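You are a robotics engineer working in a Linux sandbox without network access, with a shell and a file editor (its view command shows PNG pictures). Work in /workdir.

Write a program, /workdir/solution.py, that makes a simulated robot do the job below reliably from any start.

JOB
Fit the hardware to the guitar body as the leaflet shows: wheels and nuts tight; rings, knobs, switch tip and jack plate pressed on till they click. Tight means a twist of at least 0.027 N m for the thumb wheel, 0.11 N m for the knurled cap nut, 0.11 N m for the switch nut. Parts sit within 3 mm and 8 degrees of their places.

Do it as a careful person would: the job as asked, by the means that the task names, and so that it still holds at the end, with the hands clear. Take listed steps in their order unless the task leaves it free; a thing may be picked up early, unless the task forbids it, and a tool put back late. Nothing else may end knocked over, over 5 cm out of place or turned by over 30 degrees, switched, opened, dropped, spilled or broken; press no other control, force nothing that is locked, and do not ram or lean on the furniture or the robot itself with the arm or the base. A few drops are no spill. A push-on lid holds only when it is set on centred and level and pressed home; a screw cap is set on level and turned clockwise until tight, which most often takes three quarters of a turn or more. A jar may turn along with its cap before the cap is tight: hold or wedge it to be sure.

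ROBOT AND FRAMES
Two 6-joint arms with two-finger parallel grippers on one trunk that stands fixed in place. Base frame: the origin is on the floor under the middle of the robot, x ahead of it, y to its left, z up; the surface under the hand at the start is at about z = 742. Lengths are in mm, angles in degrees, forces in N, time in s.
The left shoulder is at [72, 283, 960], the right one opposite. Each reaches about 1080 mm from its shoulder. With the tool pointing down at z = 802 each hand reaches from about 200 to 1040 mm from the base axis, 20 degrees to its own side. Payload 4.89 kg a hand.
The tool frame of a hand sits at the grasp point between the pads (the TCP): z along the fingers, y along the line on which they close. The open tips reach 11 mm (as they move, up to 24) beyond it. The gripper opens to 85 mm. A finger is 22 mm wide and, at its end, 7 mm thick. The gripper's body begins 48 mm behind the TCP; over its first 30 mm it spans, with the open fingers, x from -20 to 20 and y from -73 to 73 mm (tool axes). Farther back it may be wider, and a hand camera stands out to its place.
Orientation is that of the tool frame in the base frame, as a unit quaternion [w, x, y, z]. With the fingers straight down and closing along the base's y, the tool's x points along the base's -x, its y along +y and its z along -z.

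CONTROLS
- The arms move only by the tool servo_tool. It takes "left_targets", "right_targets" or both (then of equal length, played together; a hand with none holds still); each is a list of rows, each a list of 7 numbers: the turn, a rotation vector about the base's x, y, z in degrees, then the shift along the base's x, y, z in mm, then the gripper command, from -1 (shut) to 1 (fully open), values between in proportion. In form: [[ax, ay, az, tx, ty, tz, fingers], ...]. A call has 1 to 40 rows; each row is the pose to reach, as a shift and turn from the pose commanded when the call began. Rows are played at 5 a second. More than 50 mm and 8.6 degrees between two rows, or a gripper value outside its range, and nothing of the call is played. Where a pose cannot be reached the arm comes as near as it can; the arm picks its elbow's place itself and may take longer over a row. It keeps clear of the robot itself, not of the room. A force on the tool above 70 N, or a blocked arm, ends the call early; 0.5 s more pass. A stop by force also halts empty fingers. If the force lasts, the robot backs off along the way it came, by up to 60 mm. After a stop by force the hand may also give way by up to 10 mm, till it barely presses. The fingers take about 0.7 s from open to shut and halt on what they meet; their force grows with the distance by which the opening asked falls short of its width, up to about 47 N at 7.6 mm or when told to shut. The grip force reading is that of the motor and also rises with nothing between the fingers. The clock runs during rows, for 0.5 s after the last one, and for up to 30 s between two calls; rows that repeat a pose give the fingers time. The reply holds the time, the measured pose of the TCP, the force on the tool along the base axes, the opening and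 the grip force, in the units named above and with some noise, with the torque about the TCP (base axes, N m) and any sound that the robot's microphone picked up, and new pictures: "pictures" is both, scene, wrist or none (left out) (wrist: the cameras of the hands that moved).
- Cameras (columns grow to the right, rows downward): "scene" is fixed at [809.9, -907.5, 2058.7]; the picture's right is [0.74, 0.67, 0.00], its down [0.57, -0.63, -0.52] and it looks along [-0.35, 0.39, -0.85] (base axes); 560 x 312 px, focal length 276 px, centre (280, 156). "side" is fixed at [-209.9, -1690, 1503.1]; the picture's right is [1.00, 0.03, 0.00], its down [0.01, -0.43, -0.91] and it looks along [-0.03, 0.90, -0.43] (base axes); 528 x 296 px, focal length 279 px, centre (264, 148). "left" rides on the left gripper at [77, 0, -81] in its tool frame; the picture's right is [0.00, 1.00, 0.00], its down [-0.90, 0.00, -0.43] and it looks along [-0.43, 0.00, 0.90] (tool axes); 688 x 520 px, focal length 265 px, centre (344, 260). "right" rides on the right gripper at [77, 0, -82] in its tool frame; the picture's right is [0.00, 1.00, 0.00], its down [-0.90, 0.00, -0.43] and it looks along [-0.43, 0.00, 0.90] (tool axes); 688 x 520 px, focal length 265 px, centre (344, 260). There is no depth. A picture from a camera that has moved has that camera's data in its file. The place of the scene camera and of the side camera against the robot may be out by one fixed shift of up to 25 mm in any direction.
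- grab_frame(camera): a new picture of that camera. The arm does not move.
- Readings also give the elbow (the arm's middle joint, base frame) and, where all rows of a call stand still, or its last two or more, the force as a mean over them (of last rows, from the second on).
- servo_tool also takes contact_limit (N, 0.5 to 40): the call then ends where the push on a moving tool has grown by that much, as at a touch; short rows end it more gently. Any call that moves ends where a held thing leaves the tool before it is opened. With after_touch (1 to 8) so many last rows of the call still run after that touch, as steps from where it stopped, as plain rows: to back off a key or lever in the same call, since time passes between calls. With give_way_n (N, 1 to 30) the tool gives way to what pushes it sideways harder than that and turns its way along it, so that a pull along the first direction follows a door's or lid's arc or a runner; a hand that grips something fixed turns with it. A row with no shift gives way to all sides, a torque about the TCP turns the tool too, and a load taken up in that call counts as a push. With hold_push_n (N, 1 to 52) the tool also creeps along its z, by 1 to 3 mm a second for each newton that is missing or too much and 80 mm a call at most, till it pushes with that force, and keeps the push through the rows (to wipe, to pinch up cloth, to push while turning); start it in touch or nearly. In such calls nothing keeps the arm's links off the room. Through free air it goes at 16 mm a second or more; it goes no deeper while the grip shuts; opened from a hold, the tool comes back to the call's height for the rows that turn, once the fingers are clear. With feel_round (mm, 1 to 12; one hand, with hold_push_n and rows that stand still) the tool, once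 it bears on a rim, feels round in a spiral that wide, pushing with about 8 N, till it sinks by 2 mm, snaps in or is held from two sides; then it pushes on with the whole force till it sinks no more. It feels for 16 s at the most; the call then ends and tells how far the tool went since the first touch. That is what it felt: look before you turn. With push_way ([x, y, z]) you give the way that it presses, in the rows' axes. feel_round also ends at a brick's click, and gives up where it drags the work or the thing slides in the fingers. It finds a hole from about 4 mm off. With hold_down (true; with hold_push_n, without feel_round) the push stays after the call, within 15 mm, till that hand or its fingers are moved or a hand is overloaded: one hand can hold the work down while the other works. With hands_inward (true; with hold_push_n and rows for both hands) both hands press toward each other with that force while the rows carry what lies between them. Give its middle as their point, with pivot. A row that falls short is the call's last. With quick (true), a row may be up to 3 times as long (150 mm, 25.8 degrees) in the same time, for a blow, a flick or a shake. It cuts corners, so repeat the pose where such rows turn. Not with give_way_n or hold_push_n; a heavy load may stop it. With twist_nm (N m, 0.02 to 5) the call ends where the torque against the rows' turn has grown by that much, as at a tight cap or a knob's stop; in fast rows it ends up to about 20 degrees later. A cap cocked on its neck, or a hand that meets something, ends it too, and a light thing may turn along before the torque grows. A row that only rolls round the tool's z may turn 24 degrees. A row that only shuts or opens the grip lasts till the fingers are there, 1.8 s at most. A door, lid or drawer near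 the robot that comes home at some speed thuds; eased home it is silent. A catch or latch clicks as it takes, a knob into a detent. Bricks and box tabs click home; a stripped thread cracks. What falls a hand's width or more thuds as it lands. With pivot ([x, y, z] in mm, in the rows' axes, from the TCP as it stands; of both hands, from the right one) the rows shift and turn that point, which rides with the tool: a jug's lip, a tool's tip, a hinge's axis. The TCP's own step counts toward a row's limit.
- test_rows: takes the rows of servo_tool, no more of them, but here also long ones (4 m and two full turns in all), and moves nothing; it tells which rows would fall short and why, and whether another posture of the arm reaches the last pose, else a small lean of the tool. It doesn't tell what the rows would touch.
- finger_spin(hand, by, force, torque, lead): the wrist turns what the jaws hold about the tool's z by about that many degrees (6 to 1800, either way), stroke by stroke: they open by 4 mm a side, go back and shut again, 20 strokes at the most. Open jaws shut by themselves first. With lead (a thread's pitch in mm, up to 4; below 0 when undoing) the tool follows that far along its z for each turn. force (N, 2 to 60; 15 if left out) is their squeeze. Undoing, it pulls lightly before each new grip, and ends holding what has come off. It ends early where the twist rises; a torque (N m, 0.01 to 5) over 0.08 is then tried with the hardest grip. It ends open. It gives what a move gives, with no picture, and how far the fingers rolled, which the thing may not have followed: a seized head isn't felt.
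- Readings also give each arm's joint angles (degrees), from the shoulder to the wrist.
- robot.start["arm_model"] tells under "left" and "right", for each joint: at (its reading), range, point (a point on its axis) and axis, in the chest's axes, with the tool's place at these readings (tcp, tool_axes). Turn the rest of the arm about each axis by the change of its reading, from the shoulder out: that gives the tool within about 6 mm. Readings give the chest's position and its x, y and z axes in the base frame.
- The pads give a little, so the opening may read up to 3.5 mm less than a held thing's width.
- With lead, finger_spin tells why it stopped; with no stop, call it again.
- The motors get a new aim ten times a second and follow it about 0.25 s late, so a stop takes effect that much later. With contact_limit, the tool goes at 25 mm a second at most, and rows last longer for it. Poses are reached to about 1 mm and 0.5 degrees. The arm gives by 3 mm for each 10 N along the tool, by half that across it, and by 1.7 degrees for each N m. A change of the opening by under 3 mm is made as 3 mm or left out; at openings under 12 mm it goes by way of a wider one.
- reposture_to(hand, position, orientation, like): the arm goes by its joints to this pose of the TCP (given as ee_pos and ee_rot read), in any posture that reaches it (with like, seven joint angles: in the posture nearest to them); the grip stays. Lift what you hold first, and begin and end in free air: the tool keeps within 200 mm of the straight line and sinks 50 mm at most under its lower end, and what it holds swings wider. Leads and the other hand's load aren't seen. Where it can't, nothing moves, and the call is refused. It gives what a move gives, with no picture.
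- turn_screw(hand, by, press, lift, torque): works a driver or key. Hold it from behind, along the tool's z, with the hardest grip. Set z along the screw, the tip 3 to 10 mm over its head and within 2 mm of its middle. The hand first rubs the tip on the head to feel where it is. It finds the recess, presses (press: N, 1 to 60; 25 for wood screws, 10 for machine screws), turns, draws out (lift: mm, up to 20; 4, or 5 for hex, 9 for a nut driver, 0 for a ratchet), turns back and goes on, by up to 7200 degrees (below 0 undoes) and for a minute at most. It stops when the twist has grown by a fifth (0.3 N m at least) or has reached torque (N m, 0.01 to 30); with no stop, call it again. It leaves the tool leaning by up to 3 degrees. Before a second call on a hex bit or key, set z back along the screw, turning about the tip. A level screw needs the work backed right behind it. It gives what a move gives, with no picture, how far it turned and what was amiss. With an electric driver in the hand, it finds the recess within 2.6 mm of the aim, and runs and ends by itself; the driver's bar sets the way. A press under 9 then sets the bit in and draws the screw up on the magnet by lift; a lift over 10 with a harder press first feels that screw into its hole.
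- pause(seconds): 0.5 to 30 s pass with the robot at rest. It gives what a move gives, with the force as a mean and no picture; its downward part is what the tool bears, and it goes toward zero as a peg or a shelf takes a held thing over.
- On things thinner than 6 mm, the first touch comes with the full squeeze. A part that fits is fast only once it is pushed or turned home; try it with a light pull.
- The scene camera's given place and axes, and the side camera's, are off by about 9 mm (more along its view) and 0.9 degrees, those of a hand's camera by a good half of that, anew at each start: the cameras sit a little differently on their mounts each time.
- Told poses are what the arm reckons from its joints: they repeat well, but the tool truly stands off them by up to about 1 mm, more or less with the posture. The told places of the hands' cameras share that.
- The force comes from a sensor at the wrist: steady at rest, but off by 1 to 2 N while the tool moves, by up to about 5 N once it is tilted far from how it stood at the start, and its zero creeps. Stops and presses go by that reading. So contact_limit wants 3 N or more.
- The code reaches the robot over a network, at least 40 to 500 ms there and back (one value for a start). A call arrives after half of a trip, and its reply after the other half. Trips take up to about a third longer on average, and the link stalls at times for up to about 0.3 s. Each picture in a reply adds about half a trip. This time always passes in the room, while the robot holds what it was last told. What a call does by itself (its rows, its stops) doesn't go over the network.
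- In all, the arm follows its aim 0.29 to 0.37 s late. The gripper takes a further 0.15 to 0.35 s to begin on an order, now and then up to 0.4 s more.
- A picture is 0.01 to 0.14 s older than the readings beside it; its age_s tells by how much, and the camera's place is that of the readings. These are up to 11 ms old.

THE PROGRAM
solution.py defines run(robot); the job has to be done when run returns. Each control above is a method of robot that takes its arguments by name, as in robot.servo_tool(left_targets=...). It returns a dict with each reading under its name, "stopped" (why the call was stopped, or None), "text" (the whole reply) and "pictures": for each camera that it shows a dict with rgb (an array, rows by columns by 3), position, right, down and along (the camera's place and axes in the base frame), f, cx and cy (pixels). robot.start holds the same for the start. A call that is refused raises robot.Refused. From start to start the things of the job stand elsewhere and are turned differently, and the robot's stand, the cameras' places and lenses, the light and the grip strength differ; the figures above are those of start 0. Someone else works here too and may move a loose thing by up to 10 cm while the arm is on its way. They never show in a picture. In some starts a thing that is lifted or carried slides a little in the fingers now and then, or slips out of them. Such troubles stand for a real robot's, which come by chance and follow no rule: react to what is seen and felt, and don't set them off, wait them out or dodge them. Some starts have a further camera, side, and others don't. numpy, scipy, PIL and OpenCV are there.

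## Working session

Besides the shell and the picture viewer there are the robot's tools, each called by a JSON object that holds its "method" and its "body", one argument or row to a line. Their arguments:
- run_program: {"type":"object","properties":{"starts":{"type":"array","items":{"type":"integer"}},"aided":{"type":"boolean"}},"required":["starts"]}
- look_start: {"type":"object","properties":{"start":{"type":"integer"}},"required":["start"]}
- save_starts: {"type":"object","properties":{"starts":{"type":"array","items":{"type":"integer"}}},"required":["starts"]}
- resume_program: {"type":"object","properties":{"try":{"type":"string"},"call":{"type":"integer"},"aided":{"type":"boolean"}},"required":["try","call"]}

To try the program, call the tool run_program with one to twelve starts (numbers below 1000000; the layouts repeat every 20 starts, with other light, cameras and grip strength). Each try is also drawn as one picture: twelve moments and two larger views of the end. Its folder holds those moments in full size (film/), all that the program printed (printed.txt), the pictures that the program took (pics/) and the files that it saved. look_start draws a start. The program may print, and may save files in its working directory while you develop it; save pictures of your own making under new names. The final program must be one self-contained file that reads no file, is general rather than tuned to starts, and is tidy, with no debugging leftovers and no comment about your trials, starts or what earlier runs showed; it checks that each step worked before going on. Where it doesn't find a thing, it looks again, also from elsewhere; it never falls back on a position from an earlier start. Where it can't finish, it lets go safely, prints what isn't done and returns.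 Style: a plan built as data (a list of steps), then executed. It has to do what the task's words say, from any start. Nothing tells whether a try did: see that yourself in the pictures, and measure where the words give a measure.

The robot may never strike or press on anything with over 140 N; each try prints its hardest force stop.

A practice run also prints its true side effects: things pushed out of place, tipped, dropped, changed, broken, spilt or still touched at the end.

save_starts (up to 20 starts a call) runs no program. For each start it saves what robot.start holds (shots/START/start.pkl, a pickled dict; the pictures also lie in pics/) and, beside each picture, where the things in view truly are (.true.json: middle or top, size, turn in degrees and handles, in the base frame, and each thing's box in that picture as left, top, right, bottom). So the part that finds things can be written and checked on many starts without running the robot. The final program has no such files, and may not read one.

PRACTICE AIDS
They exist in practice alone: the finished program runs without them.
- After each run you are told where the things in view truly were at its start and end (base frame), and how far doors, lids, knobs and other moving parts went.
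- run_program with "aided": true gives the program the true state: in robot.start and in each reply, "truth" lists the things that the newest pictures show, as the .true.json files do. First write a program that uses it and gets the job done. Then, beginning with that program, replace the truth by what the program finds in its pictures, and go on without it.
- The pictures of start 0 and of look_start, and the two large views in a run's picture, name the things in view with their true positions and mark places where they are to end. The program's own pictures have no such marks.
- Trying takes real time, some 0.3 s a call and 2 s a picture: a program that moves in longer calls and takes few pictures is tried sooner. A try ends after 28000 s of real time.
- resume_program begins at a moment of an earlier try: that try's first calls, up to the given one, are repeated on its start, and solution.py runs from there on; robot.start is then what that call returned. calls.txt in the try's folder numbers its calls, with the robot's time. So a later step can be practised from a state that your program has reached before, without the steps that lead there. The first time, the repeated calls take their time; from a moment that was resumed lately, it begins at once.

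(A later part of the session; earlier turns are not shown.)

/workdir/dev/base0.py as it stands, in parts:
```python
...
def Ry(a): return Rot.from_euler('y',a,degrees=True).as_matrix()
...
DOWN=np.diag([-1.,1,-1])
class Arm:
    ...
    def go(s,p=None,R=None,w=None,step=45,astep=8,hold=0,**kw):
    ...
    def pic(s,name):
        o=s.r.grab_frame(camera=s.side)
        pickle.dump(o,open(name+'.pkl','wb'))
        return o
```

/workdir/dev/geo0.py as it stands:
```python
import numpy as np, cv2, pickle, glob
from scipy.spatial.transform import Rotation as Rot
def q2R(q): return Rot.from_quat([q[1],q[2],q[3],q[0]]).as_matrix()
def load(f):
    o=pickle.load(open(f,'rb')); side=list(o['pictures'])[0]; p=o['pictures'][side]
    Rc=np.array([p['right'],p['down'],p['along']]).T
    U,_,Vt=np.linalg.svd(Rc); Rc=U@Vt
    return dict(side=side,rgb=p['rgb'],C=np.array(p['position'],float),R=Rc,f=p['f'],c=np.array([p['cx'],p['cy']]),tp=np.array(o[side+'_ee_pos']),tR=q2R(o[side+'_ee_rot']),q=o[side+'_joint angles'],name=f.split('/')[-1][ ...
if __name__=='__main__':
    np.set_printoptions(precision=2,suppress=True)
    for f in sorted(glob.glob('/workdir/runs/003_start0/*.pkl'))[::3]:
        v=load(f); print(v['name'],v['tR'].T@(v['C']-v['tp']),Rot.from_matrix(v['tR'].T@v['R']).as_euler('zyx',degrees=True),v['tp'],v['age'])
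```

```bash
cd /workdir; cat > /tmp/a.py <<'E'
import pickle,sys,numpy as np
sys.path.insert(0,'dev')
from geo0 import *
np.set_printoptions(precision=2,suppress=True)
o=pickle.load(open('runs/003_start0/r11.pkl','rb')); print(o.keys(),o['text'],{k:v for k,v in o['pictures']['right'].items() if k!='rgb'})
th={}
for f in glob.glob('runs/003_start0/*.pkl')+glob.glob('runs/002_start0/*.pkl'):
    for t in pickle.load(open(f,'rb')).get('truth',[]): th[(t['name'],str(t.get('centre')))]=t
for t in th.values():
    if not any(k in t['name'] for k in ('pickup','wheel','cap nut','black knob')): print(list(t.values()))
for s in range(10):
    st=pickle.load(open(f'shots/{s}/start.pkl','rb'))
    for side in ('left','right'):
        p=st['pictures'][side]; Rc=np.array([p['right'],p['down'],p['along']]).T; tR=q2R(st[side+'_ee_rot'])
        print(s,side,tR.T@(np.array(p['position'])-st[side+'_ee_pos']),Rot.from_matrix(tR.T@Rc).as_euler('zyx',degrees=True),end=' ')
    print()
E
python3 /tmp/a.py
```

```text
dict_keys(['stopped', 'text', 'taken', 'truth', 'pictures']) taken {'position': array([561.9, -59.7, 980.8]), 'right': array([-0.,  1.,  0.]), 'down': array([0.9 , 0.  , 0.43]), 'along': array([ 0.43,  0.  , -0.9 ]), 'f': 265.3, 'cx': 344.0, 'cy': 260.0, 'age_s': 0.041}
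['guitar bridge', [602.0, 256.0, 768.0], [12.0, 82.0, 11.0], 4.0, 0, [762.0, 773.0]]
['tailpiece', [552.0, 253.0, 769.0], [17.0, 96.0, 13.0], 4.0, 0, [762.0, 775.0]]
['switch washer', [587.0, -412.0, 763.0], [33.0, 31.0, 2.0], -86.0, 0, [762.0, 764.0]]
['cream knob', [767.0, -275.0, 770.0], [21.0, 20.0, 15.0], -86.0, 0, [762.0, 778.0]]
['cream knob', [771.0, -338.0, 770.0], [21.0, 20.0, 15.0], -86.0, 0, [762.0, 778.0]]
['jack plate', [881.0, -329.0, 751.0], [33.0, 33.0, 18.0], 55.0, 0, [742.0, 760.0]]
['body hardware leaflet', [937.0, -23.0, 938.0], [440.0, 173.0, 292.0], -86.0, 0, [792.0, 1085.0]]
['large work board', [684.0, -39.0, 757.0], [820.0, 328.0, 29.0], -86.0, 0, [742.0, 771.0]]
['folded red t-shirt', [414.0, 576.0, 771.0], [286.0, 372.0, 20.0], -85.0, 0, [762.0, 781.0]]
['guitar body', [684.0, -43.0, 787.0], [381.0, 294.0, 63.0], -86.0, 0, [756.0, 818.0]]
['folded red t-shirt', [431.0, 583.0, 751.0], [286.0, 372.0, 20.0], -88.0, 0, [739.0, 764.0]]
['switch nut', [649.0, -408.0, 765.0], [18.0, 17.0, 6.0], -86.0, 0, [762.0, 768.0]]
0 left [ 77.04   0.35 -82.45] [ 89.93 -25.49  -0.03] 0 right [ 78.4  -0.1 -80.6] [ 90.   -25.47  -0.01] 
1 left [ 77.14   0.55 -82.85] [ 89.95 -25.44   0.06] 1 right [ 78.3   0.1 -80.5] [ 90.04 -25.55   0.06] 
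2 left [ 77.2  -0.1 -82.9] [ 89.97 -25.48   0.09] 2 right [ 78.2   -0.16 -80.6 ] [ 90.   -25.48   0.01] 
3 left [ 77.2   0.3 -82.4] [ 89.98 -25.52   0.05] 3 right [ 78.34  -0.06 -80.66] [ 89.96 -25.44   0.01] 
4 left [ 77.6   0.1 -82.5] [ 89.86 -25.52  -0.09] 4 right [ 78.14  -0.1  -80.56] [ 89.92 -25.5   -0.02] 
5 left [ 77.1   0.2 -82.9] [ 89.92 -25.52  -0.02] 5 right [ 78.3   0.  -80.6] [ 89.91 -25.47  -0.02] 
6 left [ 77.4   0.6 -82.6] [ 90.19 -25.5    0.05] 6 right [ 78.    0.4 -80.8] [ 90.16 -25.47   0.08] 
7 left [ 77.3   0.2 -82.8] [ 90.02 -25.53   0.03] 7 right [ 78.3   0.  -80.6] [ 90.02 -25.54   0.  ] 
8 left [ 77.6    0.21 -82.5 ] [ 89.95 -25.58   0.07] 8 right [ 78.16   0.   -80.64] [ 90.04 -25.58   0.03] 
9 left [ 77.3   0.1 -82.6] [ 89.99 -25.52   0.08] 9 right [ 78.2  -0.3 -80.7] [ 90.   -25.53   0.04] 
```

```bash
cd /workdir; cat > dev/geo0.py <<'E'
import numpy as np, cv2, pickle, glob
from scipy.spatial.transform import Rotation as Rot
from scipy.optimize import least_squares
np.set_printoptions(precision=2,suppress=True,linewidth=160)
def q2R(q): return Rot.from_quat([q[1],q[2],q[3],q[0]]).as_matrix()
def Rz(a): return Rot.from_euler('z',a,degrees=True).as_matrix()
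MR=Rot.from_euler('zyx',[90,-25.5,0],degrees=True).as_matrix()
MP={'left':np.array([77.3,0.25,-82.6]),'right':np.array([78.25,0,-80.6])}
def load(f):
    o=pickle.load(open(f,'rb')); side=list(o['pictures'])[0]; p=o['pictures'][side]
    Rc=np.array([p['right'],p['down'],p['along']]).T
    U,_,Vt=np.linalg.svd(Rc); Rc=U@Vt
    tR=Rc@MR.T; tp=np.array(p['position'])-tR@MP[side]
    return dict(side=side,rgb=p['rgb'],C=np.array(p['position'],float),R=Rc,f=p['f'],c=np.array([p['cx'],p['cy']])-0.5,tp=tp,tR=tR,name=f.split('/')[-1][:-4])
def mount(v,m):
    v['C']=v['tp']+v['tR']@(MP[v['side']]+m[:3]); v['R']=v['tR']@Rot.from_rotvec(m[3:6],degrees=True).as_matrix()@MR
def proj(v,P):
    q=(P-v['C'])@v['R']; return q[...,:2]/np.maximum(q[...,2:],1)*v['f']+v['c']
def rays(v,uv):
    return np.c_[(uv-v['c'])/v['f'],np.ones(len(uv))]@v['R'].T
def onz(v,uv,z):
    d=rays(v,uv); return v['C']+d*((z-v['C'][2])/d[:,2])[:,None]
FM=np.ones((520,688),np.uint8)
for sg in (1,-1):
    cv2.fillPoly(FM,[np.array([(344+sg*x,y) for x,y in [(92,290),(140,290),(215,385),(290,385),(350,430),(350,530),(-10,530),(-10,430),(110,430),(85,340)]])],0)
def ortho(v,O,R,xr,yr,z,res):
    X,Y=np.meshgrid(np.arange(xr[1],xr[0],-res),np.arange(yr[1],yr[0],-res),indexing='ij')
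    P=np.stack([X,Y,X*0+z],-1)@R.T+O
    uv=proj(v,P).astype(np.float32)
    return cv2.remap(v['rgb'],uv,None,cv2.INTER_CUBIC),cv2.remap(FM,uv,None,cv2.INTER_NEAREST),uv
E
cat > dev/ba0.py <<'E'
from geo0 import *
V=[load(f) for f in sorted(glob.glob('/workdir/runs/003_start0/*.pkl'))]
sift=cv2.SIFT_create(contrastThreshold=0.015)
F=[]
for v in V:
    im,m,uv=ortho(v,np.zeros(3),np.eye(3),(520,850),(-260,170),798,0.5)
    k,d=sift.detectAndCompute(im[...,1].copy(),cv2.erode(m,np.ones((11,11))))
    p=np.array([x.pt for x in k],np.float32).reshape(-1,2)
    F.append((p,d,cv2.remap(uv,p[None],None,cv2.INTER_LINEAR)[0] if len(p) else None))
M=[]
for i in range(len(V)):
  for j in range(i):
    if F[i][1] is None or F[j][1] is None or len(F[j][0])<3: continue
    mm=[a for a,b in cv2.BFMatcher().knnMatch(F[i][1],F[j][1],k=2) if a.distance<.75*b.distance and np.linalg.norm(F[i][0][a.queryIdx]-F[j][0][a.trainIdx])<50]
    if len(mm)<25: continue
    a=np.array([x.queryIdx for x in mm]); b=np.array([x.trainIdx for x in mm])
    H,k=cv2.findHomography(F[i][0][a],F[j][0][b],cv2.RANSAC,1.0); k=k[:,0]>0
    if k.sum()>20: M.append((i,j,F[i][2][a[k]][:150],F[j][2][b[k]][:150]))
used=sorted({m[0] for m in M}|{m[1] for m in M}); print(len(M),[V[i]['name'] for i in used])
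def res(x,per=False):
    for n,i in enumerate(used):
        v=V[i]; mount(v,x[:6] if v['side']=='right' else x[6:12]); v['f']=265.3+x[13]
        if per: v['C']=v['C']+x[15+6*n:18+6*n]; v['R']=Rot.from_rotvec(x[18+6*n:21+6*n],degrees=True).as_matrix()@v['R']
    def und(uv):
        q=(uv-V[0]['c'])/265.3; return V[0]['c']+265.3*q*(1+x[14]*.01*(q**2).sum(1,keepdims=True))
    r=[(onz(V[i],und(a),x[12])-onz(V[j],und(b),x[12]))[:,:2].ravel()/(V[i]['C'][2]+V[j]['C'][2]-2*x[12])*350 for i,j,a,b in M]
    if per: r.append((x[15:].reshape(-1,6)*[.5,.5,.5,3,3,3]).ravel())
    return np.concatenate(r)
x=np.zeros(15); x[12]=798
o=least_squares(res,x,loss='soft_l1',f_scale=.3); print(o.x,np.std(o.fun))
x0=o.x
o=least_squares(res,np.r_[o.x,np.zeros(6*len(used))],args=(True,),loss='soft_l1',f_scale=.3,max_nfev=15); print(o.x[:15],np.std(o.fun))
for n,i in enumerate(used): print(V[i]['name'],V[i]['tp'],o.x[15+6*n:21+6*n])
np.save('/workdir/dev/m0.npy',o.x[:15])
E
cd dev; time python3 ba0.py
```

```text
128 ['l00', 'l01', 'l07', 'l08', 'l09', 'l10', 'r00', 'r02', 'r09', 'r10', 'r11', 'r12', 'r13', 'r14', 'r15', 'r16', 'r17', 'r18', 'r19']
[ -5.16  -2.46   0.91   0.15   0.01   0.42  -0.25  -2.03  -5.32  -0.08   0.7    0.02 795.9    0.65   0.05] 0.3131178871176063
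[ -5.36  -2.49   0.46   0.17   0.02   0.39  -0.87  -2.03  -6.76  -0.09   0.92  -0.04 796.6    0.3    0.  ] 0.1887693840383571
l00 [599.64 279.63 919.83] [-0.07  0.13 -0.12 -0.02 -0.01 -0.  ]
l01 [569.56 260.16 830.15] [-0.26 -0.01  0.39  0.06  0.04 -0.  ]
l07 [719.62 200.03 919.97] [ 0.02 -0.03  0.02 -0.09  0.08 -0.01]
l08 [680.15  59.95 900.45] [-0.15  0.12 -0.38 -0.07  0.1   0.01]
l09 [679.65  60.19 900.44] [ 0.11  0.1  -0.09  0.05  0.04  0.01]
l10 [679.94   0.32 999.62] [ 0.4  -0.08  0.07  0.06  0.06 -0.02]
r00 [ 619.89 -339.98  900.14] [-0.03  0.2   0.15 -0.02 -0.04 -0.02]
r02 [ 719.79 -340.08  830.05] [-0.03 -0.05 -0.26  0.05 -0.03  0.02]
r09 [ 699.56 -199.87  900.07] [-0.01 -0.04  0.06 -0.04 -0.03 -0.01]
r10 [ 639.85 -149.94  850.34] [ 0.27 -0.09  0.21 -0.01  0.    0.01]
r11 [639.82 -59.41 899.88] [-0.16 -0.07  0.05  0.01 -0.02 -0.01]
r12 [639.85  60.3  899.91] [-0.01  0.03  0.04 -0.01  0.    0.  ]
r13 [689.82  60.18 849.68] [ 0.03 -0.09 -0.04 -0.01 -0.02 -0.01]
r14 [580.05  60.07 849.81] [ 0.26  0.18 -0.06 -0.02  0.02 -0.03]
r15 [569.87  60.01 839.8 ] [ 0.01 -0.29 -0.03 -0.02 -0.02  0.02]
r16 [679.29  39.68 850.46] [-0.23  0.08  0.03 -0.02 -0.02  0.02]
r17 [679.38   0.45 900.1 ] [ 0.04 -0.24  0.08 -0.03  0.03  0.  ]
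r18 [ 679.39    0.18 1000.11] [-0.01  0.04 -0.01 -0.01  0.01 -0.01]
r19 [ 679.62   -0.03 1000.41] [-0.1   0.08 -0.12  0.02  0.01 -0.02]
real	0m39.077s
user	0m43.060s
sys	0m1.144s
```

```bash
cd /workdir/dev; cat > o0.py <<'E'
from geo0 import *
import warnings; warnings.simplefilter('ignore')
x=np.load('m0.npy')
V={v['name']:v for v in [load(f) for f in sorted(glob.glob('/workdir/runs/003_start0/*.pkl'))]}
for v in V.values(): mount(v,x[:6] if v['side']=='right' else x[6:12])
O=np.array([684,-43,0.]);R=Rz(3.7)
A=[]
for n in 'r09 r11 r12 r13 r14 r17 r18 l08 l09'.split():
    im,m,uv=ortho(V[n],O,R,(-160,160),(-200,200),796.6,0.25)
    a=im.astype(np.float32); a[m==0]=np.nan; A.append(a)
im=np.nan_to_num(np.nanmedian(A,0)).astype(np.uint8)
for k in range(-160,161,20):
    cv2.putText(im,str(k),(0,int((160-k)*4)+4),0,.4,(255,255,0))
    for j in range(-200,201,20):
        cv2.circle(im,(int((200-j)*4),int((160-k)*4)),1,(255,255,0),-1)
for j in range(-200,201,20): cv2.putText(im,str(j),(int((200-j)*4)-10,12),0,.4,(255,255,0))
cv2.imwrite('/tmp/a.png',im[...,::-1])
E
python3 o0.py
```

```text
(no output)
```

View /tmp/a.png

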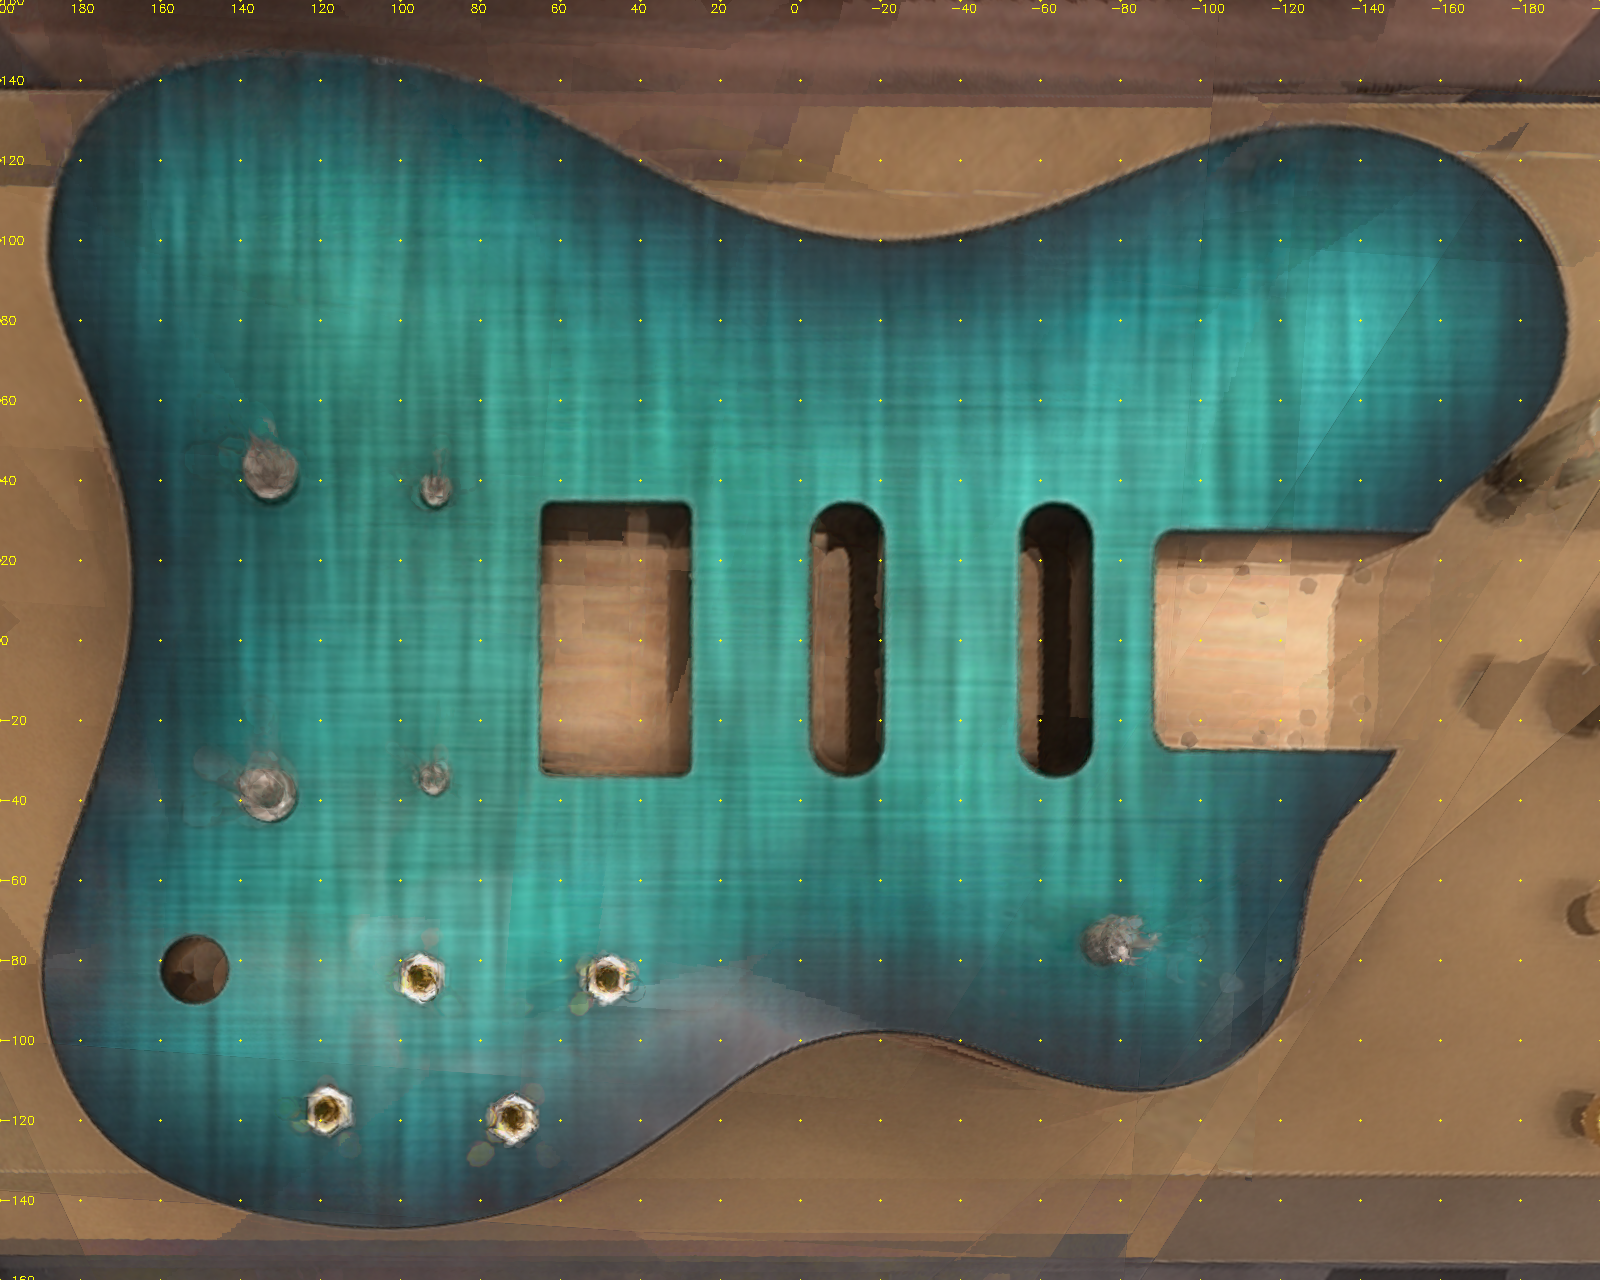

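```bash
cd /workdir
mkdir -p src; cat > src/10_geometry.py <<'E'
"""Fits the hardware to the guitar body in the order of the leaflet.

Things are found by laying the edges of simple solid models on the hand cameras' pictures.
Lengths are in mm and angles in degrees; a pose is a 4 x 4 matrix.
"""
import itertools
from collections import namedtuple

import cv2
import numpy as np
from scipy.interpolate import CubicSpline
from scipy.spatial.transform import Rotation

# ---------------------------------------------------------------- poses

X, Y, Z = np.eye(3)
FINGERS_DOWN = np.diag([-1.0, 1.0, -1.0, 1.0])


def pose(rotation=None, position=(0, 0, 0)):
    out = np.eye(4)
    if rotation is not None:
        out[:3, :3] = rotation
    out[:3, 3] = position
    return out


def shift(x=0.0, y=0.0, z=0.0):
    return pose(None, (x, y, z))


def turn(vector):
    """The pose that turns about a rotation vector."""
    return pose(cv2.Rodrigues(np.radians(np.asarray(vector, float)))[0])


def turn_between(start, end):
    return Rotation.from_matrix(end[:3, :3] @ start[:3, :3].T).as_rotvec(degrees=True)


def nudged(start, move=(0, 0, 0), spin=(0, 0, 0)):
    """The pose moved along, and turned in its place about, the outer frame's axes."""
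    return pose(turn(spin)[:3, :3] @ start[:3, :3], start[:3, 3] + move)


def inverse(frame):
    return pose(frame[:3, :3].T, -frame[:3, :3].T @ frame[:3, 3])


def apply(frame, points):
    return np.asarray(points) @ frame[:3, :3].T + frame[:3, 3]


def length(vectors):
    return np.sqrt(np.sum(np.square(vectors), axis=-1))


def unit(vectors):
    return vectors / np.maximum(length(vectors), 1e-9)[..., None]


def angle(a, b):
    return np.degrees(np.arccos(np.clip(unit(a) @ unit(b), -1, 1)))


def heading(frame):
    return np.degrees(np.arctan2(frame[1, 0] - frame[0, 1], frame[0, 0] + frame[1, 1]))


def lean(frame):
    return angle(frame[:3, 2], Z)


# ---------------------------------------------------------------- solid models

class Prism(namedtuple('Prism', 'half_x half_y corner low high x y hollow')):
    """A rounded rectangle drawn out along z: a block, a cylinder, or a hole of that form."""

    def distance(self, points):
        """About how far the points lie outside (below zero: inside)."""
        dx = np.abs(points[..., 0] - self.x) - (self.half_x - self.corner)
        dy = np.abs(points[..., 1] - self.y) - (self.half_y - self.corner)
        side = (np.sqrt(np.maximum(dx, 0) ** 2 + np.maximum(dy, 0) ** 2)
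                + np.minimum(np.maximum(dx, dy), 0) - self.corner)
        return np.maximum(side, np.maximum(self.low - points[..., 2], points[..., 2] - self.high))

    def rim(self, spacing):
        """Points round the cross-section, and the outward normals there."""
        core = np.array([self.half_x, self.half_y]) - self.corner
        points, normals = [], []
        signs = np.array([(1, 1), (-1, 1), (-1, -1), (1, -1), (1, 1)])
        for k in range(4):
            count = max(int(round(self.corner * np.pi / 2 / spacing)), 1 if core.max() > 0 else 3)
            around = (k + (np.arange(count) + 0.5) / count) * np.pi / 2
            out = np.c_[np.cos(around), np.sin(around)]
            points.append(core * signs[k] + self.corner * out)
            normals.append(out)
            side = core * (signs[k + 1] - signs[k])
            count = int(round(length(side) / spacing))
            out = (signs[k] + signs[k + 1]) / 2
            points.append(core * signs[k] + self.corner * out + np.outer(np.arange(count) + 0.5, side) / max(count, 1))
            normals.append(np.tile(out, (count, 1)))
        return np.vstack(points) + (self.x, self.y), np.vstack(normals)

    def flanks(self, eye, spacing):
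        """Points on the two upright lines along which the prism is seen edge-on."""
        core = np.array([self.half_x, self.half_y]) - self.corner
        eye = eye[:2] - (self.x, self.y)
        count = int((self.high - self.low) / spacing)
        heights = self.low + (np.arange(count) + 0.5) / max(count, 1) * (self.high - self.low)
        lines = [np.empty((0, 3))]
        for sx, sy in itertools.product((1, -1), repeat=2):
            towards = eye - core * (sx, sy)
            reach = np.hypot(*towards)
            if count and reach > self.corner + 1:
                for way in (1, -1):
                    around = np.arctan2(towards[1], towards[0]) + way * np.arccos(self.corner / reach)
                    out = np.array([np.cos(around), np.sin(around)])
                    if out[0] * sx >= 0 and out[1] * sy >= 0:
                        foot = core * (sx, sy) + self.corner * out + (self.x, self.y)
                        lines.append(np.c_[np.tile(foot, (count, 1)), heights])
        return np.vstack(lines)


def block(size_x, size_y, corner, low, high, x=0.0, y=0.0, hollow=False):
    return Prism(size_x / 2, size_y / 2, min(corner, size_x / 2, size_y / 2), low, high, x, y, hollow)


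def disc(diameter, low, high, x=0.0, y=0.0, hollow=False):
    return block(diameter, diameter, diameter, low, high, x, y, hollow)


class Solid:
    """Prisms less the hollow ones, with the edges that a camera sees of them."""

    def __init__(self, prisms, scale=1.0, spacing=1.5):
        self.prisms = [Prism(*(scale * v for v in p[:7]), p.hollow) for p in prisms]
        self.filled = [p for p in self.prisms if not p.hollow]
        self.spacing = spacing
        points, tangents, normals, facing = [], [], [], []
        for prism in self.prisms:
            rim, out = prism.rim(spacing)
            flat = np.zeros(len(rim))
            for height, way in ((prism.low, -1), (prism.high, 1)):
                points.append(np.c_[rim, flat + height])
                tangents.append(np.c_[-out[:, 1], out[:, 0], flat])
                normals.append(np.c_[out, flat] * (-1 if prism.hollow else 1))
                facing.append(flat + way)
        self.points, self.tangents, self.normals, self.facing = map(
            np.concatenate, (points, tangents, normals, facing))
        self.middle = (self.points.min(0) + self.points.max(0)) / 2
        self.radius = length(self.points - self.middle).max()

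    def distance(self, points):
        out = np.min([p.distance(points) for p in self.filled], axis=0)
        for prism in self.prisms:
            if prism.hollow:
                out = np.maximum(out, -prism.distance(points))
        return out

    def hides(self, points, eye):
        """Which of the points the solid hides from the eye, all in its own frame."""
        rays = unit(eye - points)
        along = np.sum((self.middle - points) * rays, axis=1)
        near = length(points + np.maximum(along, 0)[:, None] * rays - self.middle) < self.radius
        steps = np.maximum(along[near] - self.radius, 0)[:, None] + 2 * self.radius * np.linspace(0.14, 1, 16) ** 2
        hidden = np.zeros(len(points), bool)
        hidden[near] = (self.distance(points[near, None] + steps[..., None] * rays[near, None]) < -0.12).any(1)
        return hidden

    def edges(self, eye):
        """Points on the edges in sight, their tangents, and which of them lie on the outline."""
        towards = eye - self.points
        wall = np.sum(towards * self.normals, axis=1) > 0
        face = towards[:, 2] * self.facing > 0
        keep = wall | face
        flanks = np.vstack([p.flanks(eye, self.spacing) for p in self.filled])
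        points = np.vstack([self.points[keep], flanks])
        tangents = np.vstack([self.tangents[keep], np.tile(Z, (len(flanks), 1))])
        outline = np.r_[(wall ^ face)[keep], np.ones(len(flanks), bool)]
        keep = ~self.hides(points, eye)
        return points[keep], tangents[keep], outline[keep]

E
cat > dev/meas.py <<'E'
# offline measuring of shape parameters from calibrated views
import sys; sys.path.insert(0,'/workdir/dev')
from geo0 import *
exec(open('/workdir/src/10_geometry.py').read())
x=np.load('/workdir/dev/m0.npy')
def loadall(pat):
    V={v['name']:v for v in [load(f) for f in sorted(glob.glob(pat))]}
    for v in V.values():
        mount(v,x[:6] if v['side']=='right' else x[6:12]); v['f']=265.6
        v['im']=cv2.GaussianBlur(v['rgb'].astype(np.float32),(0,0),0.6)
    return V
def search(v,P,T,sig):
    uv=proj(v,P); t=proj(v,P+T*.1)-uv; L=length(t)*10; t=unit(t); n=np.c_[-t[:,1],t[:,0]]
    ok=(uv[:,0]>5)&(uv[:,0]<682)&(uv[:,1]>5)&(uv[:,1]<514)&(((P-v['C'])@v['R'])[:,2]>20)
    ok[ok]=FM[uv[ok,1].astype(int),uv[ok,0].astype(int)]>0
    s=np.arange(-np.ceil(2.5*sig)-1,np.ceil(2.5*sig)+1.1,.5)
    pr=sum(cv2.remap(v['im'],(uv[:,None]+n[:,None]*s[None,:,None]+t[:,None]*k).astype(np.float32),None,cv2.INTER_LINEAR) for k in (-1,0,1))/3
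    g=length(pr[:,2:]-pr[:,:-2]); s=s[1:-1]
    pk=(g[:,1:-1]>=g[:,2:])&(g[:,1:-1]>g[:,:-2])
    off=s[1:-1]+.25*(g[:,:-2]-g[:,2:])/np.minimum(g[:,:-2]+g[:,2:]-2*g[:,1:-1],-1e-6)*pk
    gg=g[:,1:-1]; w=pk*gg**2/(gg**2+12**2)*np.exp(-.5*(off/sig)**2)
    W=w.sum(1); d=(w*off).sum(1)/np.maximum(W,1e-9)
    return uv,n,d,W/(W+.3)*ok*np.minimum(L,2),ok
def normal_at(S,P,T,eye):
    return unit(np.cross(T,P-eye))
def fitshape(V,F,make,p0,free,maxd=230,sigs=(3,2,2,1.5,1,1,.8,.8)):
    p=np.array(p0,float)
    from scipy.spatial import cKDTree
    for sig in sigs:
        S=Solid(make(*p),spacing=.7); Ss=[]
        for k in free:
            q=p.copy(); q[k]+=.05; Ss.append(Solid(make(*q),spacing=.7))
        A=[];B=[];used=[]
        for v in V.values():
            eye=apply(inverse(F),v['C'])
            if length(eye-S.middle)>maxd: continue
            P,T,o=S.edges(eye)
            uv,n,d,w,ok=search(v,apply(F,P),T@F[:3,:3].T,sig)
            if ok.mean()<.7: continue
            used.append(v); J=[]
            for S2 in Ss:
                fl=np.vstack([q.flanks(eye,.7) for q in S2.filled])
                P2=np.vstack([S2.points,fl]); T2=np.vstack([S2.tangents,np.tile(Z,(len(fl),1))])
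                i=cKDTree(np.c_[P2,T2]).query(np.c_[P,T])[1]
                Tm=unit(T+T2[i]); D=P2[i]-P; D-=Tm*np.sum(D*Tm,1)[:,None]
                J.append(np.sum((proj(v,apply(F,P+D))-uv)*n,1)/.05)
            A.append(np.array(J).T*np.sqrt(w)[:,None]); B.append(d*np.sqrt(w))
        A=np.vstack(A);B=np.concatenate(B)
        p[free]+=np.linalg.solve(A.T@A+3*np.eye(len(free)),A.T@B)
    return p,sorted(used,key=lambda v:length(v['C']-apply(F,S.middle))),Solid(make(*p),spacing=1.)
def tile(v,F,S,size=200):
    P,T,o=S.edges(apply(inverse(F),v['C'])); uv=proj(v,apply(F,P))
    c=(uv.min(0)+uv.max(0))/2; k=size/(np.ptp(uv,axis=0).max()*1.3)
    M=np.array([[k,0,size/2-k*c[0]],[0,k,size/2-k*c[1]]]); M=-M; M[:,2]+=size
    im=cv2.warpAffine(v['rgb'],M,(size,size),flags=cv2.INTER_CUBIC)
    for q in uv@M[:,:2].T+M[:,2]: cv2.circle(im,(int(q[0]*16),int(q[1]*16)),10,(255,0,0),-1,cv2.LINE_AA,4)
    return im
def sheet(rows,f='/tmp/a.png'):
    rows=[np.hstack(r) for r in rows]; W=max(r.shape[1] for r in rows)
    cv2.imwrite(f,np.vstack([np.pad(r,((0,0),(0,W-r.shape[1]),(0,0))) for r in rows])[...,::-1])
E
cat > dev/e3.py <<'E'
def run(robot):
    t0=time.time()
    L=Arm(robot,'left'); R=Arm(robot,'right')
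    L.go([500,500,1100])
    i=0
    O=np.array([684,-43,0]);G=Rz(3.7)
    for y in (0,90,170,-90):
      for p in [(-90,-300,812),(0,-300,815),(70,-340,815),(-76,-76,850),(-100,95,848),(-35,112,848),(35,112,848),(0,-10,860)]:
        R.go(R.p+[0,0,max(0,880-R.p[2])]); q=O+G@p
        R.go([q[0],q[1],880],Rz(y)@DOWN)
        R.go(q,hold=3); R.pic(f's{i:02d}'); i+=1
      if y==170: R.go(R.p+[0,0,40],DOWN)
    R.go([800,-330,900],DOWN)
    for p,y,t in [((881,-329,790),0,0),((881,-329,790),90,0),((881,-360,775),90,45),((881,-345,770),60,55),((881,-329,790),150,0)]:
        R.go(p,Rz(y)@Ry(-t)@DOWN,hold=3); R.pic(f's{i:02d}'); i+=1
        R.go(R.p+[0,0,50])
    print(time.time()-t0)
E
cat dev/base0.py dev/e3.py > solution.py
```

```text
(no output)
```

{"method": "run_program", "body": {
  "starts": [0]
}}

```text
start 0: the program ran to its end; ended at 197 s after 146 calls; force stops 0; side effects: none; picture: runs/005_start0/film.png
truly, at the start (base frame, mm): white pickup middle [871.0, 343.0, 755.0], turned 14.0 degrees; black pickup middle [569.0, 362.0, 769.0], turned -46.0 degrees; wide silver pickup middle [482.0, 201.0, 762.0], turned -6.0 degrees; guitar bridge middle [602.0, 256.0, 768.0], turned 4.0 degrees; tailpiece middle [552.0, 253.0, 769.0], turned 4.0 degrees; switch washer middle [587.0, -412.0, 763.0], turned -86.0 degrees; narrow pickup ring middle [792.0, 328.0, 765.0], turned 4.0 degrees; narrow pickup ring middle [734.0, 325.0, 765.0], turned 4.0 degrees; wide pickup ring middle [668.0, 321.0, 765.0], turned 4.0 degrees; thumb wheel middle [579.0, -287.0, 765.0], turned -86.0 degrees; knurled cap nut middle [641.0, -283.0, 770.0], turned -86.0 degrees; thumb wheel middle [583.0, -350.0, 765.0], turned -86.0 degrees; knurled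 cap nut middle [645.0, -346.0, 770.0], turned -86.0 degrees; black knob middle [704.0, -279.0, 770.0], turned -86.0 degrees; black knob middle [708.0, -342.0, 770.0], turned -86.0 degrees; cream knob middle [767.0, -275.0, 770.0], turned -86.0 degrees
truly, at the end (base frame, mm): white pickup middle [871.0, 343.0, 755.0], turned 14.0 degrees; black pickup middle [569.0, 362.0, 769.0], turned -46.0 degrees; wide silver pickup middle [482.0, 201.0, 762.0], turned -6.0 degrees; guitar bridge middle [602.0, 256.0, 768.0], turned 4.0 degrees; tailpiece middle [552.0, 253.0, 769.0], turned 4.0 degrees; narrow pickup ring middle [792.0, 328.0, 765.0], turned 4.0 degrees; narrow pickup ring middle [734.0, 325.0, 765.0], turned 4.0 degrees; wide pickup ring middle [668.0, 321.0, 765.0], turned 4.0 degrees; thumb wheel middle [579.0, -287.0, 765.0], turned -86.0 degrees; knurled cap nut middle [641.0, -283.0, 770.0], turned -86.0 degrees; knurled cap nut middle [645.0, -346.0, 770.0], turned -86.0 degrees; black knob middle [704.0, -279.0, 770.0], turned -86.0 degrees; black knob middle [708.0, -342.0, 770.0], turned -86.0 degrees; cream knob middle [767.0, -275.0, 770.0], turned -86.0 degrees; cream knob middle [771.0, -338.0, 770.0], turned -86.0 degrees; switch nut middle [649.0, -408.0, 765.0], turned -86.0 degrees
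124.90819478034973
```

```bash
cd /workdir/dev; cat > me1.py <<'E'
from meas import *
V=loadall('/workdir/runs/00[35]_start0/*.pkl')
VR={k:v for k,v in V.items() if v['side']=='right'}
G=shift(684,-43,796.6)@turn(Z*3.7)
rows=[]
def do(name,make,p0,free=None,VV=VR,F=G,**kw):
    p,used,S=fitshape(VV,F,make,p0,list(range(len(p0))) if free is None else free,**kw); print(name,p,len(used))
    rows.append([tile(v,F,S) for v in used[:16:4]])
for n,p in [('wide',(68.5,38,3,0,46)),('mid',(68.5,18.5,9,0,-12)),('neck',(68.5,18.5,9,0,-64)),('jack',(17,17,8.4,-82.5,151.5))]:
    do(n,lambda a,b,r,x,y,z,d:[block(a+60,b+60,1,-d-5,z,x,y),block(a,b,r,-d,z+.01,x,y,True)][::1],(*p,0,18)) if 0 else None
for x,y in [(-38.5,133),(41,133)]:
    do('stud',lambda x,y,d1,h1,d2,h2:[disc(d1,0,h1,x,y),disc(d2,h1,h2,x,y)],(x,y,13,2,7.5,18))
for x,y in [(-34.5,92),(37.5,91)]:
    do('post',lambda x,y,d1,h1,d2,h2:[disc(d1,0,h1,x,y),disc(d2,h1,h2,x,y)],(x,y,8,1,4,16))
for x,y in [(-84.5,95),(-85,48),(-117.5,118),(-120,72)]:
    do('pot',lambda x,y,d1,h1,d2,h2:[disc(d1,0,h1,x,y),disc(d2,h1,h2,x,y)],(x,y,11.5,2,6,15))
for x,y in [(-75.5,-76)]:
    do('sw',lambda x,y,d1,h1,d2,h2,d3,h3:[disc(d1,0,h1,x,y),disc(d2,h1,h2,x,y),disc(d3,h2,h3,x,y)],(x,y,11,7,5,15,3.5,21))
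rows=[sum(rows[i:i+2],[]) for i in range(0,len(rows),2)]
sheet(rows)
E
time python3 me1.py
```

```text
stud [-38.88 132.31  13.03   3.17   7.05  17.27] 16
stud [ 40.26 132.15  13.03   3.48   7.14  17.43] 12
post [-35.07  91.79   7.07   1.77   3.22  15.84] 22
post [36.44 91.6   7.02  1.76  3.18 15.86] 18
pot [-84.28  94.82  10.87   1.7    5.52  13.46] 20
pot [-84.44  48.45  10.99   1.76   5.56  13.41] 20
pot [-117.04  118.06   10.8     1.82    5.5    13.61] 15
pot [-119.21   71.72   10.65    1.78    5.43   13.5 ] 15
sw [-76.01 -75.03   9.8    7.36   5.2   13.52   3.07  21.38] 10
real	0m5.400s
user	0m5.165s
sys	0m0.407s
```

View /tmp/a.png

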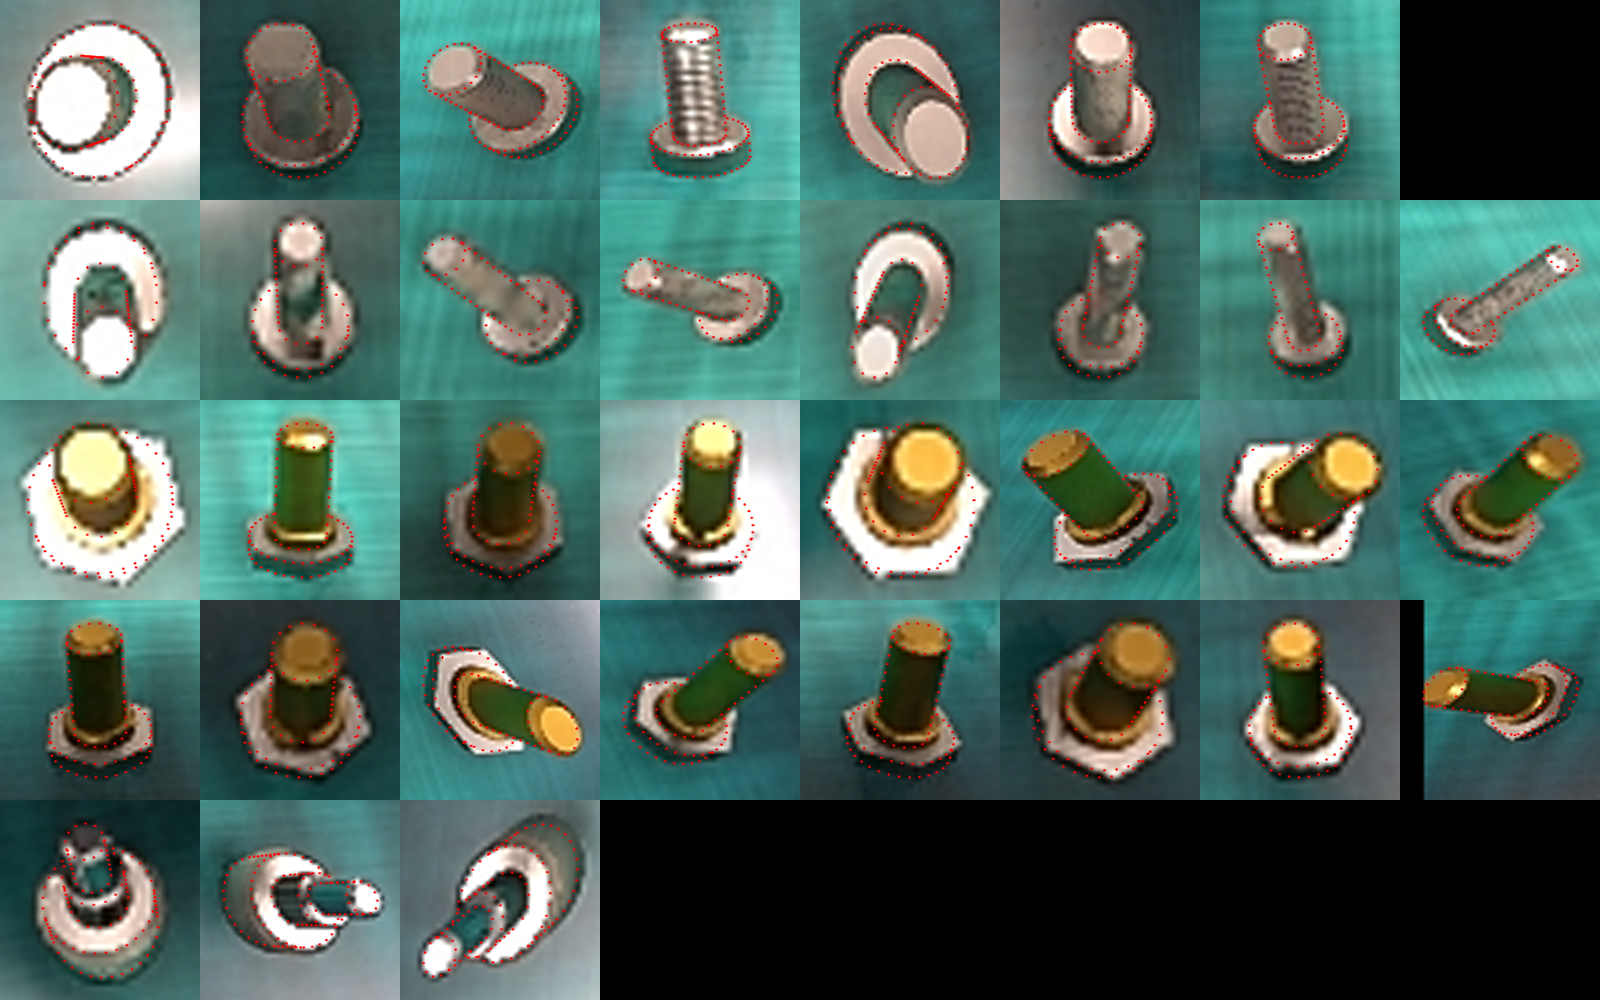

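```bash
cd /workdir/dev; cat > me2.py <<'E'
from meas import *
V=loadall('/workdir/runs/00[35]_start0/*.pkl')
VR={k:v for k,v in V.items() if v['side']=='right'}
VL={k:v for k,v in V.items() if v['side']=='left'}
G=shift(684,-43,796.6)@turn(Z*3.55)@shift(.38,0,0)
rows=[]
def do(name,make,p0,free=None,VV=VR,F=G,show=True,**kw):
    p,used,S=fitshape(VV,F,make,p0,list(range(len(p0))) if free is None else free,**kw); print(name,p,len(used),'nominal',p/.966)
    if show: rows.append([tile(v,F,S,190) for v in (used[:16:4] if len(used)>12 else used[:4])])
class Rim(Solid):
    def edges(s,eye):
        k=s.facing>0; return s.points[k],s.tangents[k],k[k]
import meas
meas.Solid=Rim
for n,p in [('wide',(0,46,68.5,38,3)),('mid',(0,-12,68.5,18.5,9)),('neck',(0,-64,68.5,18.5,9)),('jack',(-83,151.5,17,17,8.3))]:
    do(n,lambda x,y,a,b,r,z:[block(a,b,r,z-.01,z,x,y)],(*p,0),show=False)
meas.Solid=Solid
for x,y in [(-39.5,132),(39.5,132)]:
    do('stud',lambda x,y,d1,h1,d2,h2:[disc(d1,0,h1,x,y),disc(d2,h1,h2,x,y)],(x,y,13,3,7.1,17.3),show=False)
for x,y in [(-35.7,92),(35.7,91.6)]:
    do('post',lambda x,y,d1,h1,d2,h2:[disc(d1,0,h1,x,y),disc(d2,h1,h2,x,y)],(x,y,7,1.7,3.2,16),show=False)
for x,y in [(-85,95),(-85,48),(-117.5,118),(-120,72)]:
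    do('pot',lambda x,y,d1,h1,d2,h2:[disc(d1,0,h1,x,y),disc(d2,h1,h2,x,y)],(x,y,11,2,5.5,13.5),show=False)
do('sw',lambda x,y,d1,h1,d2,h2,d3,h3:[disc(d1,0,h1,x,y),disc(d2,h1,h2,x,y),disc(d3,h2,h3,x,y)],(-76,-75,10,7,4.5,14,3.1,21),show=False)
B=shift(684,-39,755.6)@turn(Z*3.55)
def loc(x,y): return apply(inverse(B),[x,y,0])[:2]
ring=lambda x,y,d,z0,z1,h:[disc(d,z0,z1,x,y),disc(h,z0-.01,z1+.01,x,y,True)]
cyl=lambda x,y,d,z0,z1:[disc(d,z0,z1,x,y)]
for i,q in enumerate([(579,-287),(583,-350)]): do('wheel',ring,(*loc(*q),16,6.6,11.5,4),F=B,show=i)
for i,q in enumerate([(641,-283),(645,-346)]): do('cap',cyl,(*loc(*q),14.5,6.6,21),F=B,show=i)
for i,q in enumerate([(704,-279),(708,-342),(767,-275),(771,-338)]): do('knob',cyl,(*loc(*q),20.5,6.6,22),F=B,show=i%2)
do('washer',ring,(*loc(587,-412),32,6.6,8.1,11),F=B)
do('nut',ring,(*loc(649,-408),17.5,6.6,12.5,11),F=B)
do('tip',lambda x,y,d,z0,z1,d2,z2:[disc(d,z0,z1,x,y),disc(d2,z1,z2,x,y)],(*loc(712,-404),9,6.6,19,7,22),F=B)
do('holder',ring,(*loc(775,-400),23,0,14,17),F=B)
J=shift(881,-329,742)@turn(Z*55)
do('jack',lambda x,y,a,r,z0,z1,d,d2,z2,d3,z3:[block(a,a,r,z0,z1,x,y),disc(d,0,z0,x,y),disc(d2,z1,z2,x,y),disc(d3,z2,z3,x,y)],(0,0,33,3,13,14.5,16,13,17,9,18),F=J)
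do('tail',lambda x,y,a,b,z0,z1,a2,b2,z2,h:[block(a,b,a,z0,z1,x,y),block(a2,b2,1,z1,z2,x,y),disc(h,z0-.01,z1+.01,x,y+39.6,True),disc(h,z0-.01,z1+.01,x,y-39.6,True)],(*loc(552,253),17,96,6.6,12.5,15,58,19,8.5),F=B,VV=VL)
do('bridge',lambda x,y,a,b,z0,z1,a2,b2,z2,h:[block(a,b,a,z0,z1,x,y),block(a2,b2,1,z1,z2,x,y),disc(h,z0-.01,z1+.01,x,y+35.75,True),disc(h,z0-.01,z1+.01,x,y-35.75,True)],(*loc(602,256),12,82,6.6,14.5,4,58,17.5,4.5),F=B,VV=VL)
rr=lambda x,y,a,b,r,z0,z1,a2,b2,r2:[block(a,b,r,z0,z1,x,y),block(a2,b2,r2,z0-.01,z1+.01,x,y,True)]
do('wring',rr,(*loc(668,321),48,87,4,6.6,11.5,38,68.5,3),F=B,VV=VL)
for i,q in enumerate([(734,325),(792,328)]): do('nring',rr,(*loc(*q),29,87,4,6.6,11.5,18.5,68.5,9),F=B,VV=VL,show=1-i)
pu=lambda x,y,a,b,z0,z1,zm:[block(a,b,a,z0,zm,x,y),block(a,b,a,zm,z1,x,y)]
do('white',pu,(0,0,17.3,67.6,0,26,6),F=shift(871,343,742)@turn(Z*14),VV=VL,maxd=330)
do('black',pu,(0,0,17.3,67.6,0,26,6),F=shift(569,362,755.6)@turn(Z*-46),VV=VL)
rows=[sum(rows[i:i+2],[]) for i in range(0,len(rows),2)]
sheet(rows)
E
time python3 me2.py
```

```text
wide [ 0.09 46.35 69.14 38.19  3.27 -0.16] 19 nominal [ 0.09 47.98 71.58 39.54  3.38 -0.16]
mid [  0.07 -11.51  68.97  18.92   8.99  -0.23] 14 nominal [  0.08 -11.92  71.4   19.58   9.31  -0.24]
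neck [  0.06 -63.55  69.02  18.95   9.13  -0.18] 12 nominal [  0.06 -65.79  71.45  19.62   9.45  -0.18]
jack [-83.14 151.46  17.18  17.18   8.69  -0.25] 13 nominal [-86.07 156.79  17.78  17.78   8.99  -0.26]
stud [-39.61 132.2   13.04   3.21   7.07  17.25] 16 nominal [-41.   136.85  13.5    3.32   7.32  17.85]
stud [ 39.53 132.25  13.05   3.52   7.18  17.38] 12 nominal [ 40.92 136.9   13.51   3.64   7.43  17.99]
post [-35.71  91.7    7.08   1.91   3.21  15.87] 22 nominal [-36.97  94.93   7.33   1.98   3.32  16.43]
post [35.75 91.71  7.04  1.82  3.19 15.9 ] 18 nominal [37.   94.94  7.28  1.88  3.3  16.46]
pot [-84.88  94.62  10.69   1.72   5.49  13.48] 20 nominal [-87.87  97.95  11.07   1.78   5.68  13.95]
pot [-84.93  48.23  10.95   1.72   5.57  13.4 ] 20 nominal [-87.92  49.92  11.34   1.78   5.76  13.88]
pot [-117.61  117.78   10.44    1.77    5.48   13.63] 15 nominal [-121.75  121.93   10.8     1.83    5.67   14.11]
pot [-119.72   71.52    9.91    2.36    5.53   13.47] 15 nominal [-123.94   74.04   10.26    2.44    5.72   13.94]
sw [-76.21 -75.15   9.74   7.46   5.29  13.42   3.13  21.34] 10 nominal [-78.89 -77.8   10.08   7.72   5.47  13.89   3.24  22.09]
wheel [-120.59 -241.22   15.51    7.11   11.83    4.21] 9 nominal [-124.83 -249.71   16.06    7.36   12.25    4.36]
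wheel [-120.47 -303.96   15.57    7.08   11.7     4.15] 11 nominal [-124.71 -314.66   16.12    7.33   12.11    4.29]
cap [ -57.78 -241.15   14.22    7.11   20.29] 13 nominal [ -59.82 -249.64   14.72    7.36   21.  ]
cap [ -57.73 -303.92   14.19    7.01   20.18] 16 nominal [ -59.76 -314.62   14.69    7.26   20.89]
knob [   4.94 -241.1    20.51    7.27   20.97] 13 nominal [   5.11 -249.58   21.23    7.52   21.7 ]
knob [   5.07 -303.87   20.49    7.26   20.84] 17 nominal [   5.25 -314.56   21.21    7.52   21.57]
knob [  67.61 -241.05   20.47    7.17   20.96] 10 nominal [  69.99 -249.53   21.19    7.42   21.69]
knob [  67.67 -303.86   20.51    7.15   20.9 ] 15 nominal [  70.05 -314.56   21.23    7.4    21.63]Traceback (most recent call last):
  File "/workdir/dev/me2.py", line 32, in <module>
    do('washer',ring,(*loc(587,-412),32,6.6,8.1,11),F=B)
    ~~^^^^^^^^^^^^^^^^^^^^^^^^^^^^^^^^^^^^^^^^^^^^^^^^^^
  File "/workdir/dev/me2.py", line 8, in do
    p,used,S=fitshape(VV,F,make,p0,list(range(len(p0))) if free is None else free,**kw); print(name,p,len(used),'nominal',p/.966)
             ~~~~~~~~^^^^^^^^^^^^^^^^^^^^^^^^^^^^^^^^^^^^^^^^^^^^^^^^^^^^^^^^^^^^^^^^^^
  File "/workdir/dev/meas.py", line 37, in fitshape
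    P,T,o=S.edges(eye)
          ~~~~~~~^^^^^
  File "<string>", line 177, in edges
  File "<string>", line 121, in flanks
    c = c.reshape(-1, n).repeat(nrep, 0)
ValueError: negative dimensions are not allowed

real	0m9.010s
user	0m8.922s
sys	0m0.288s
```

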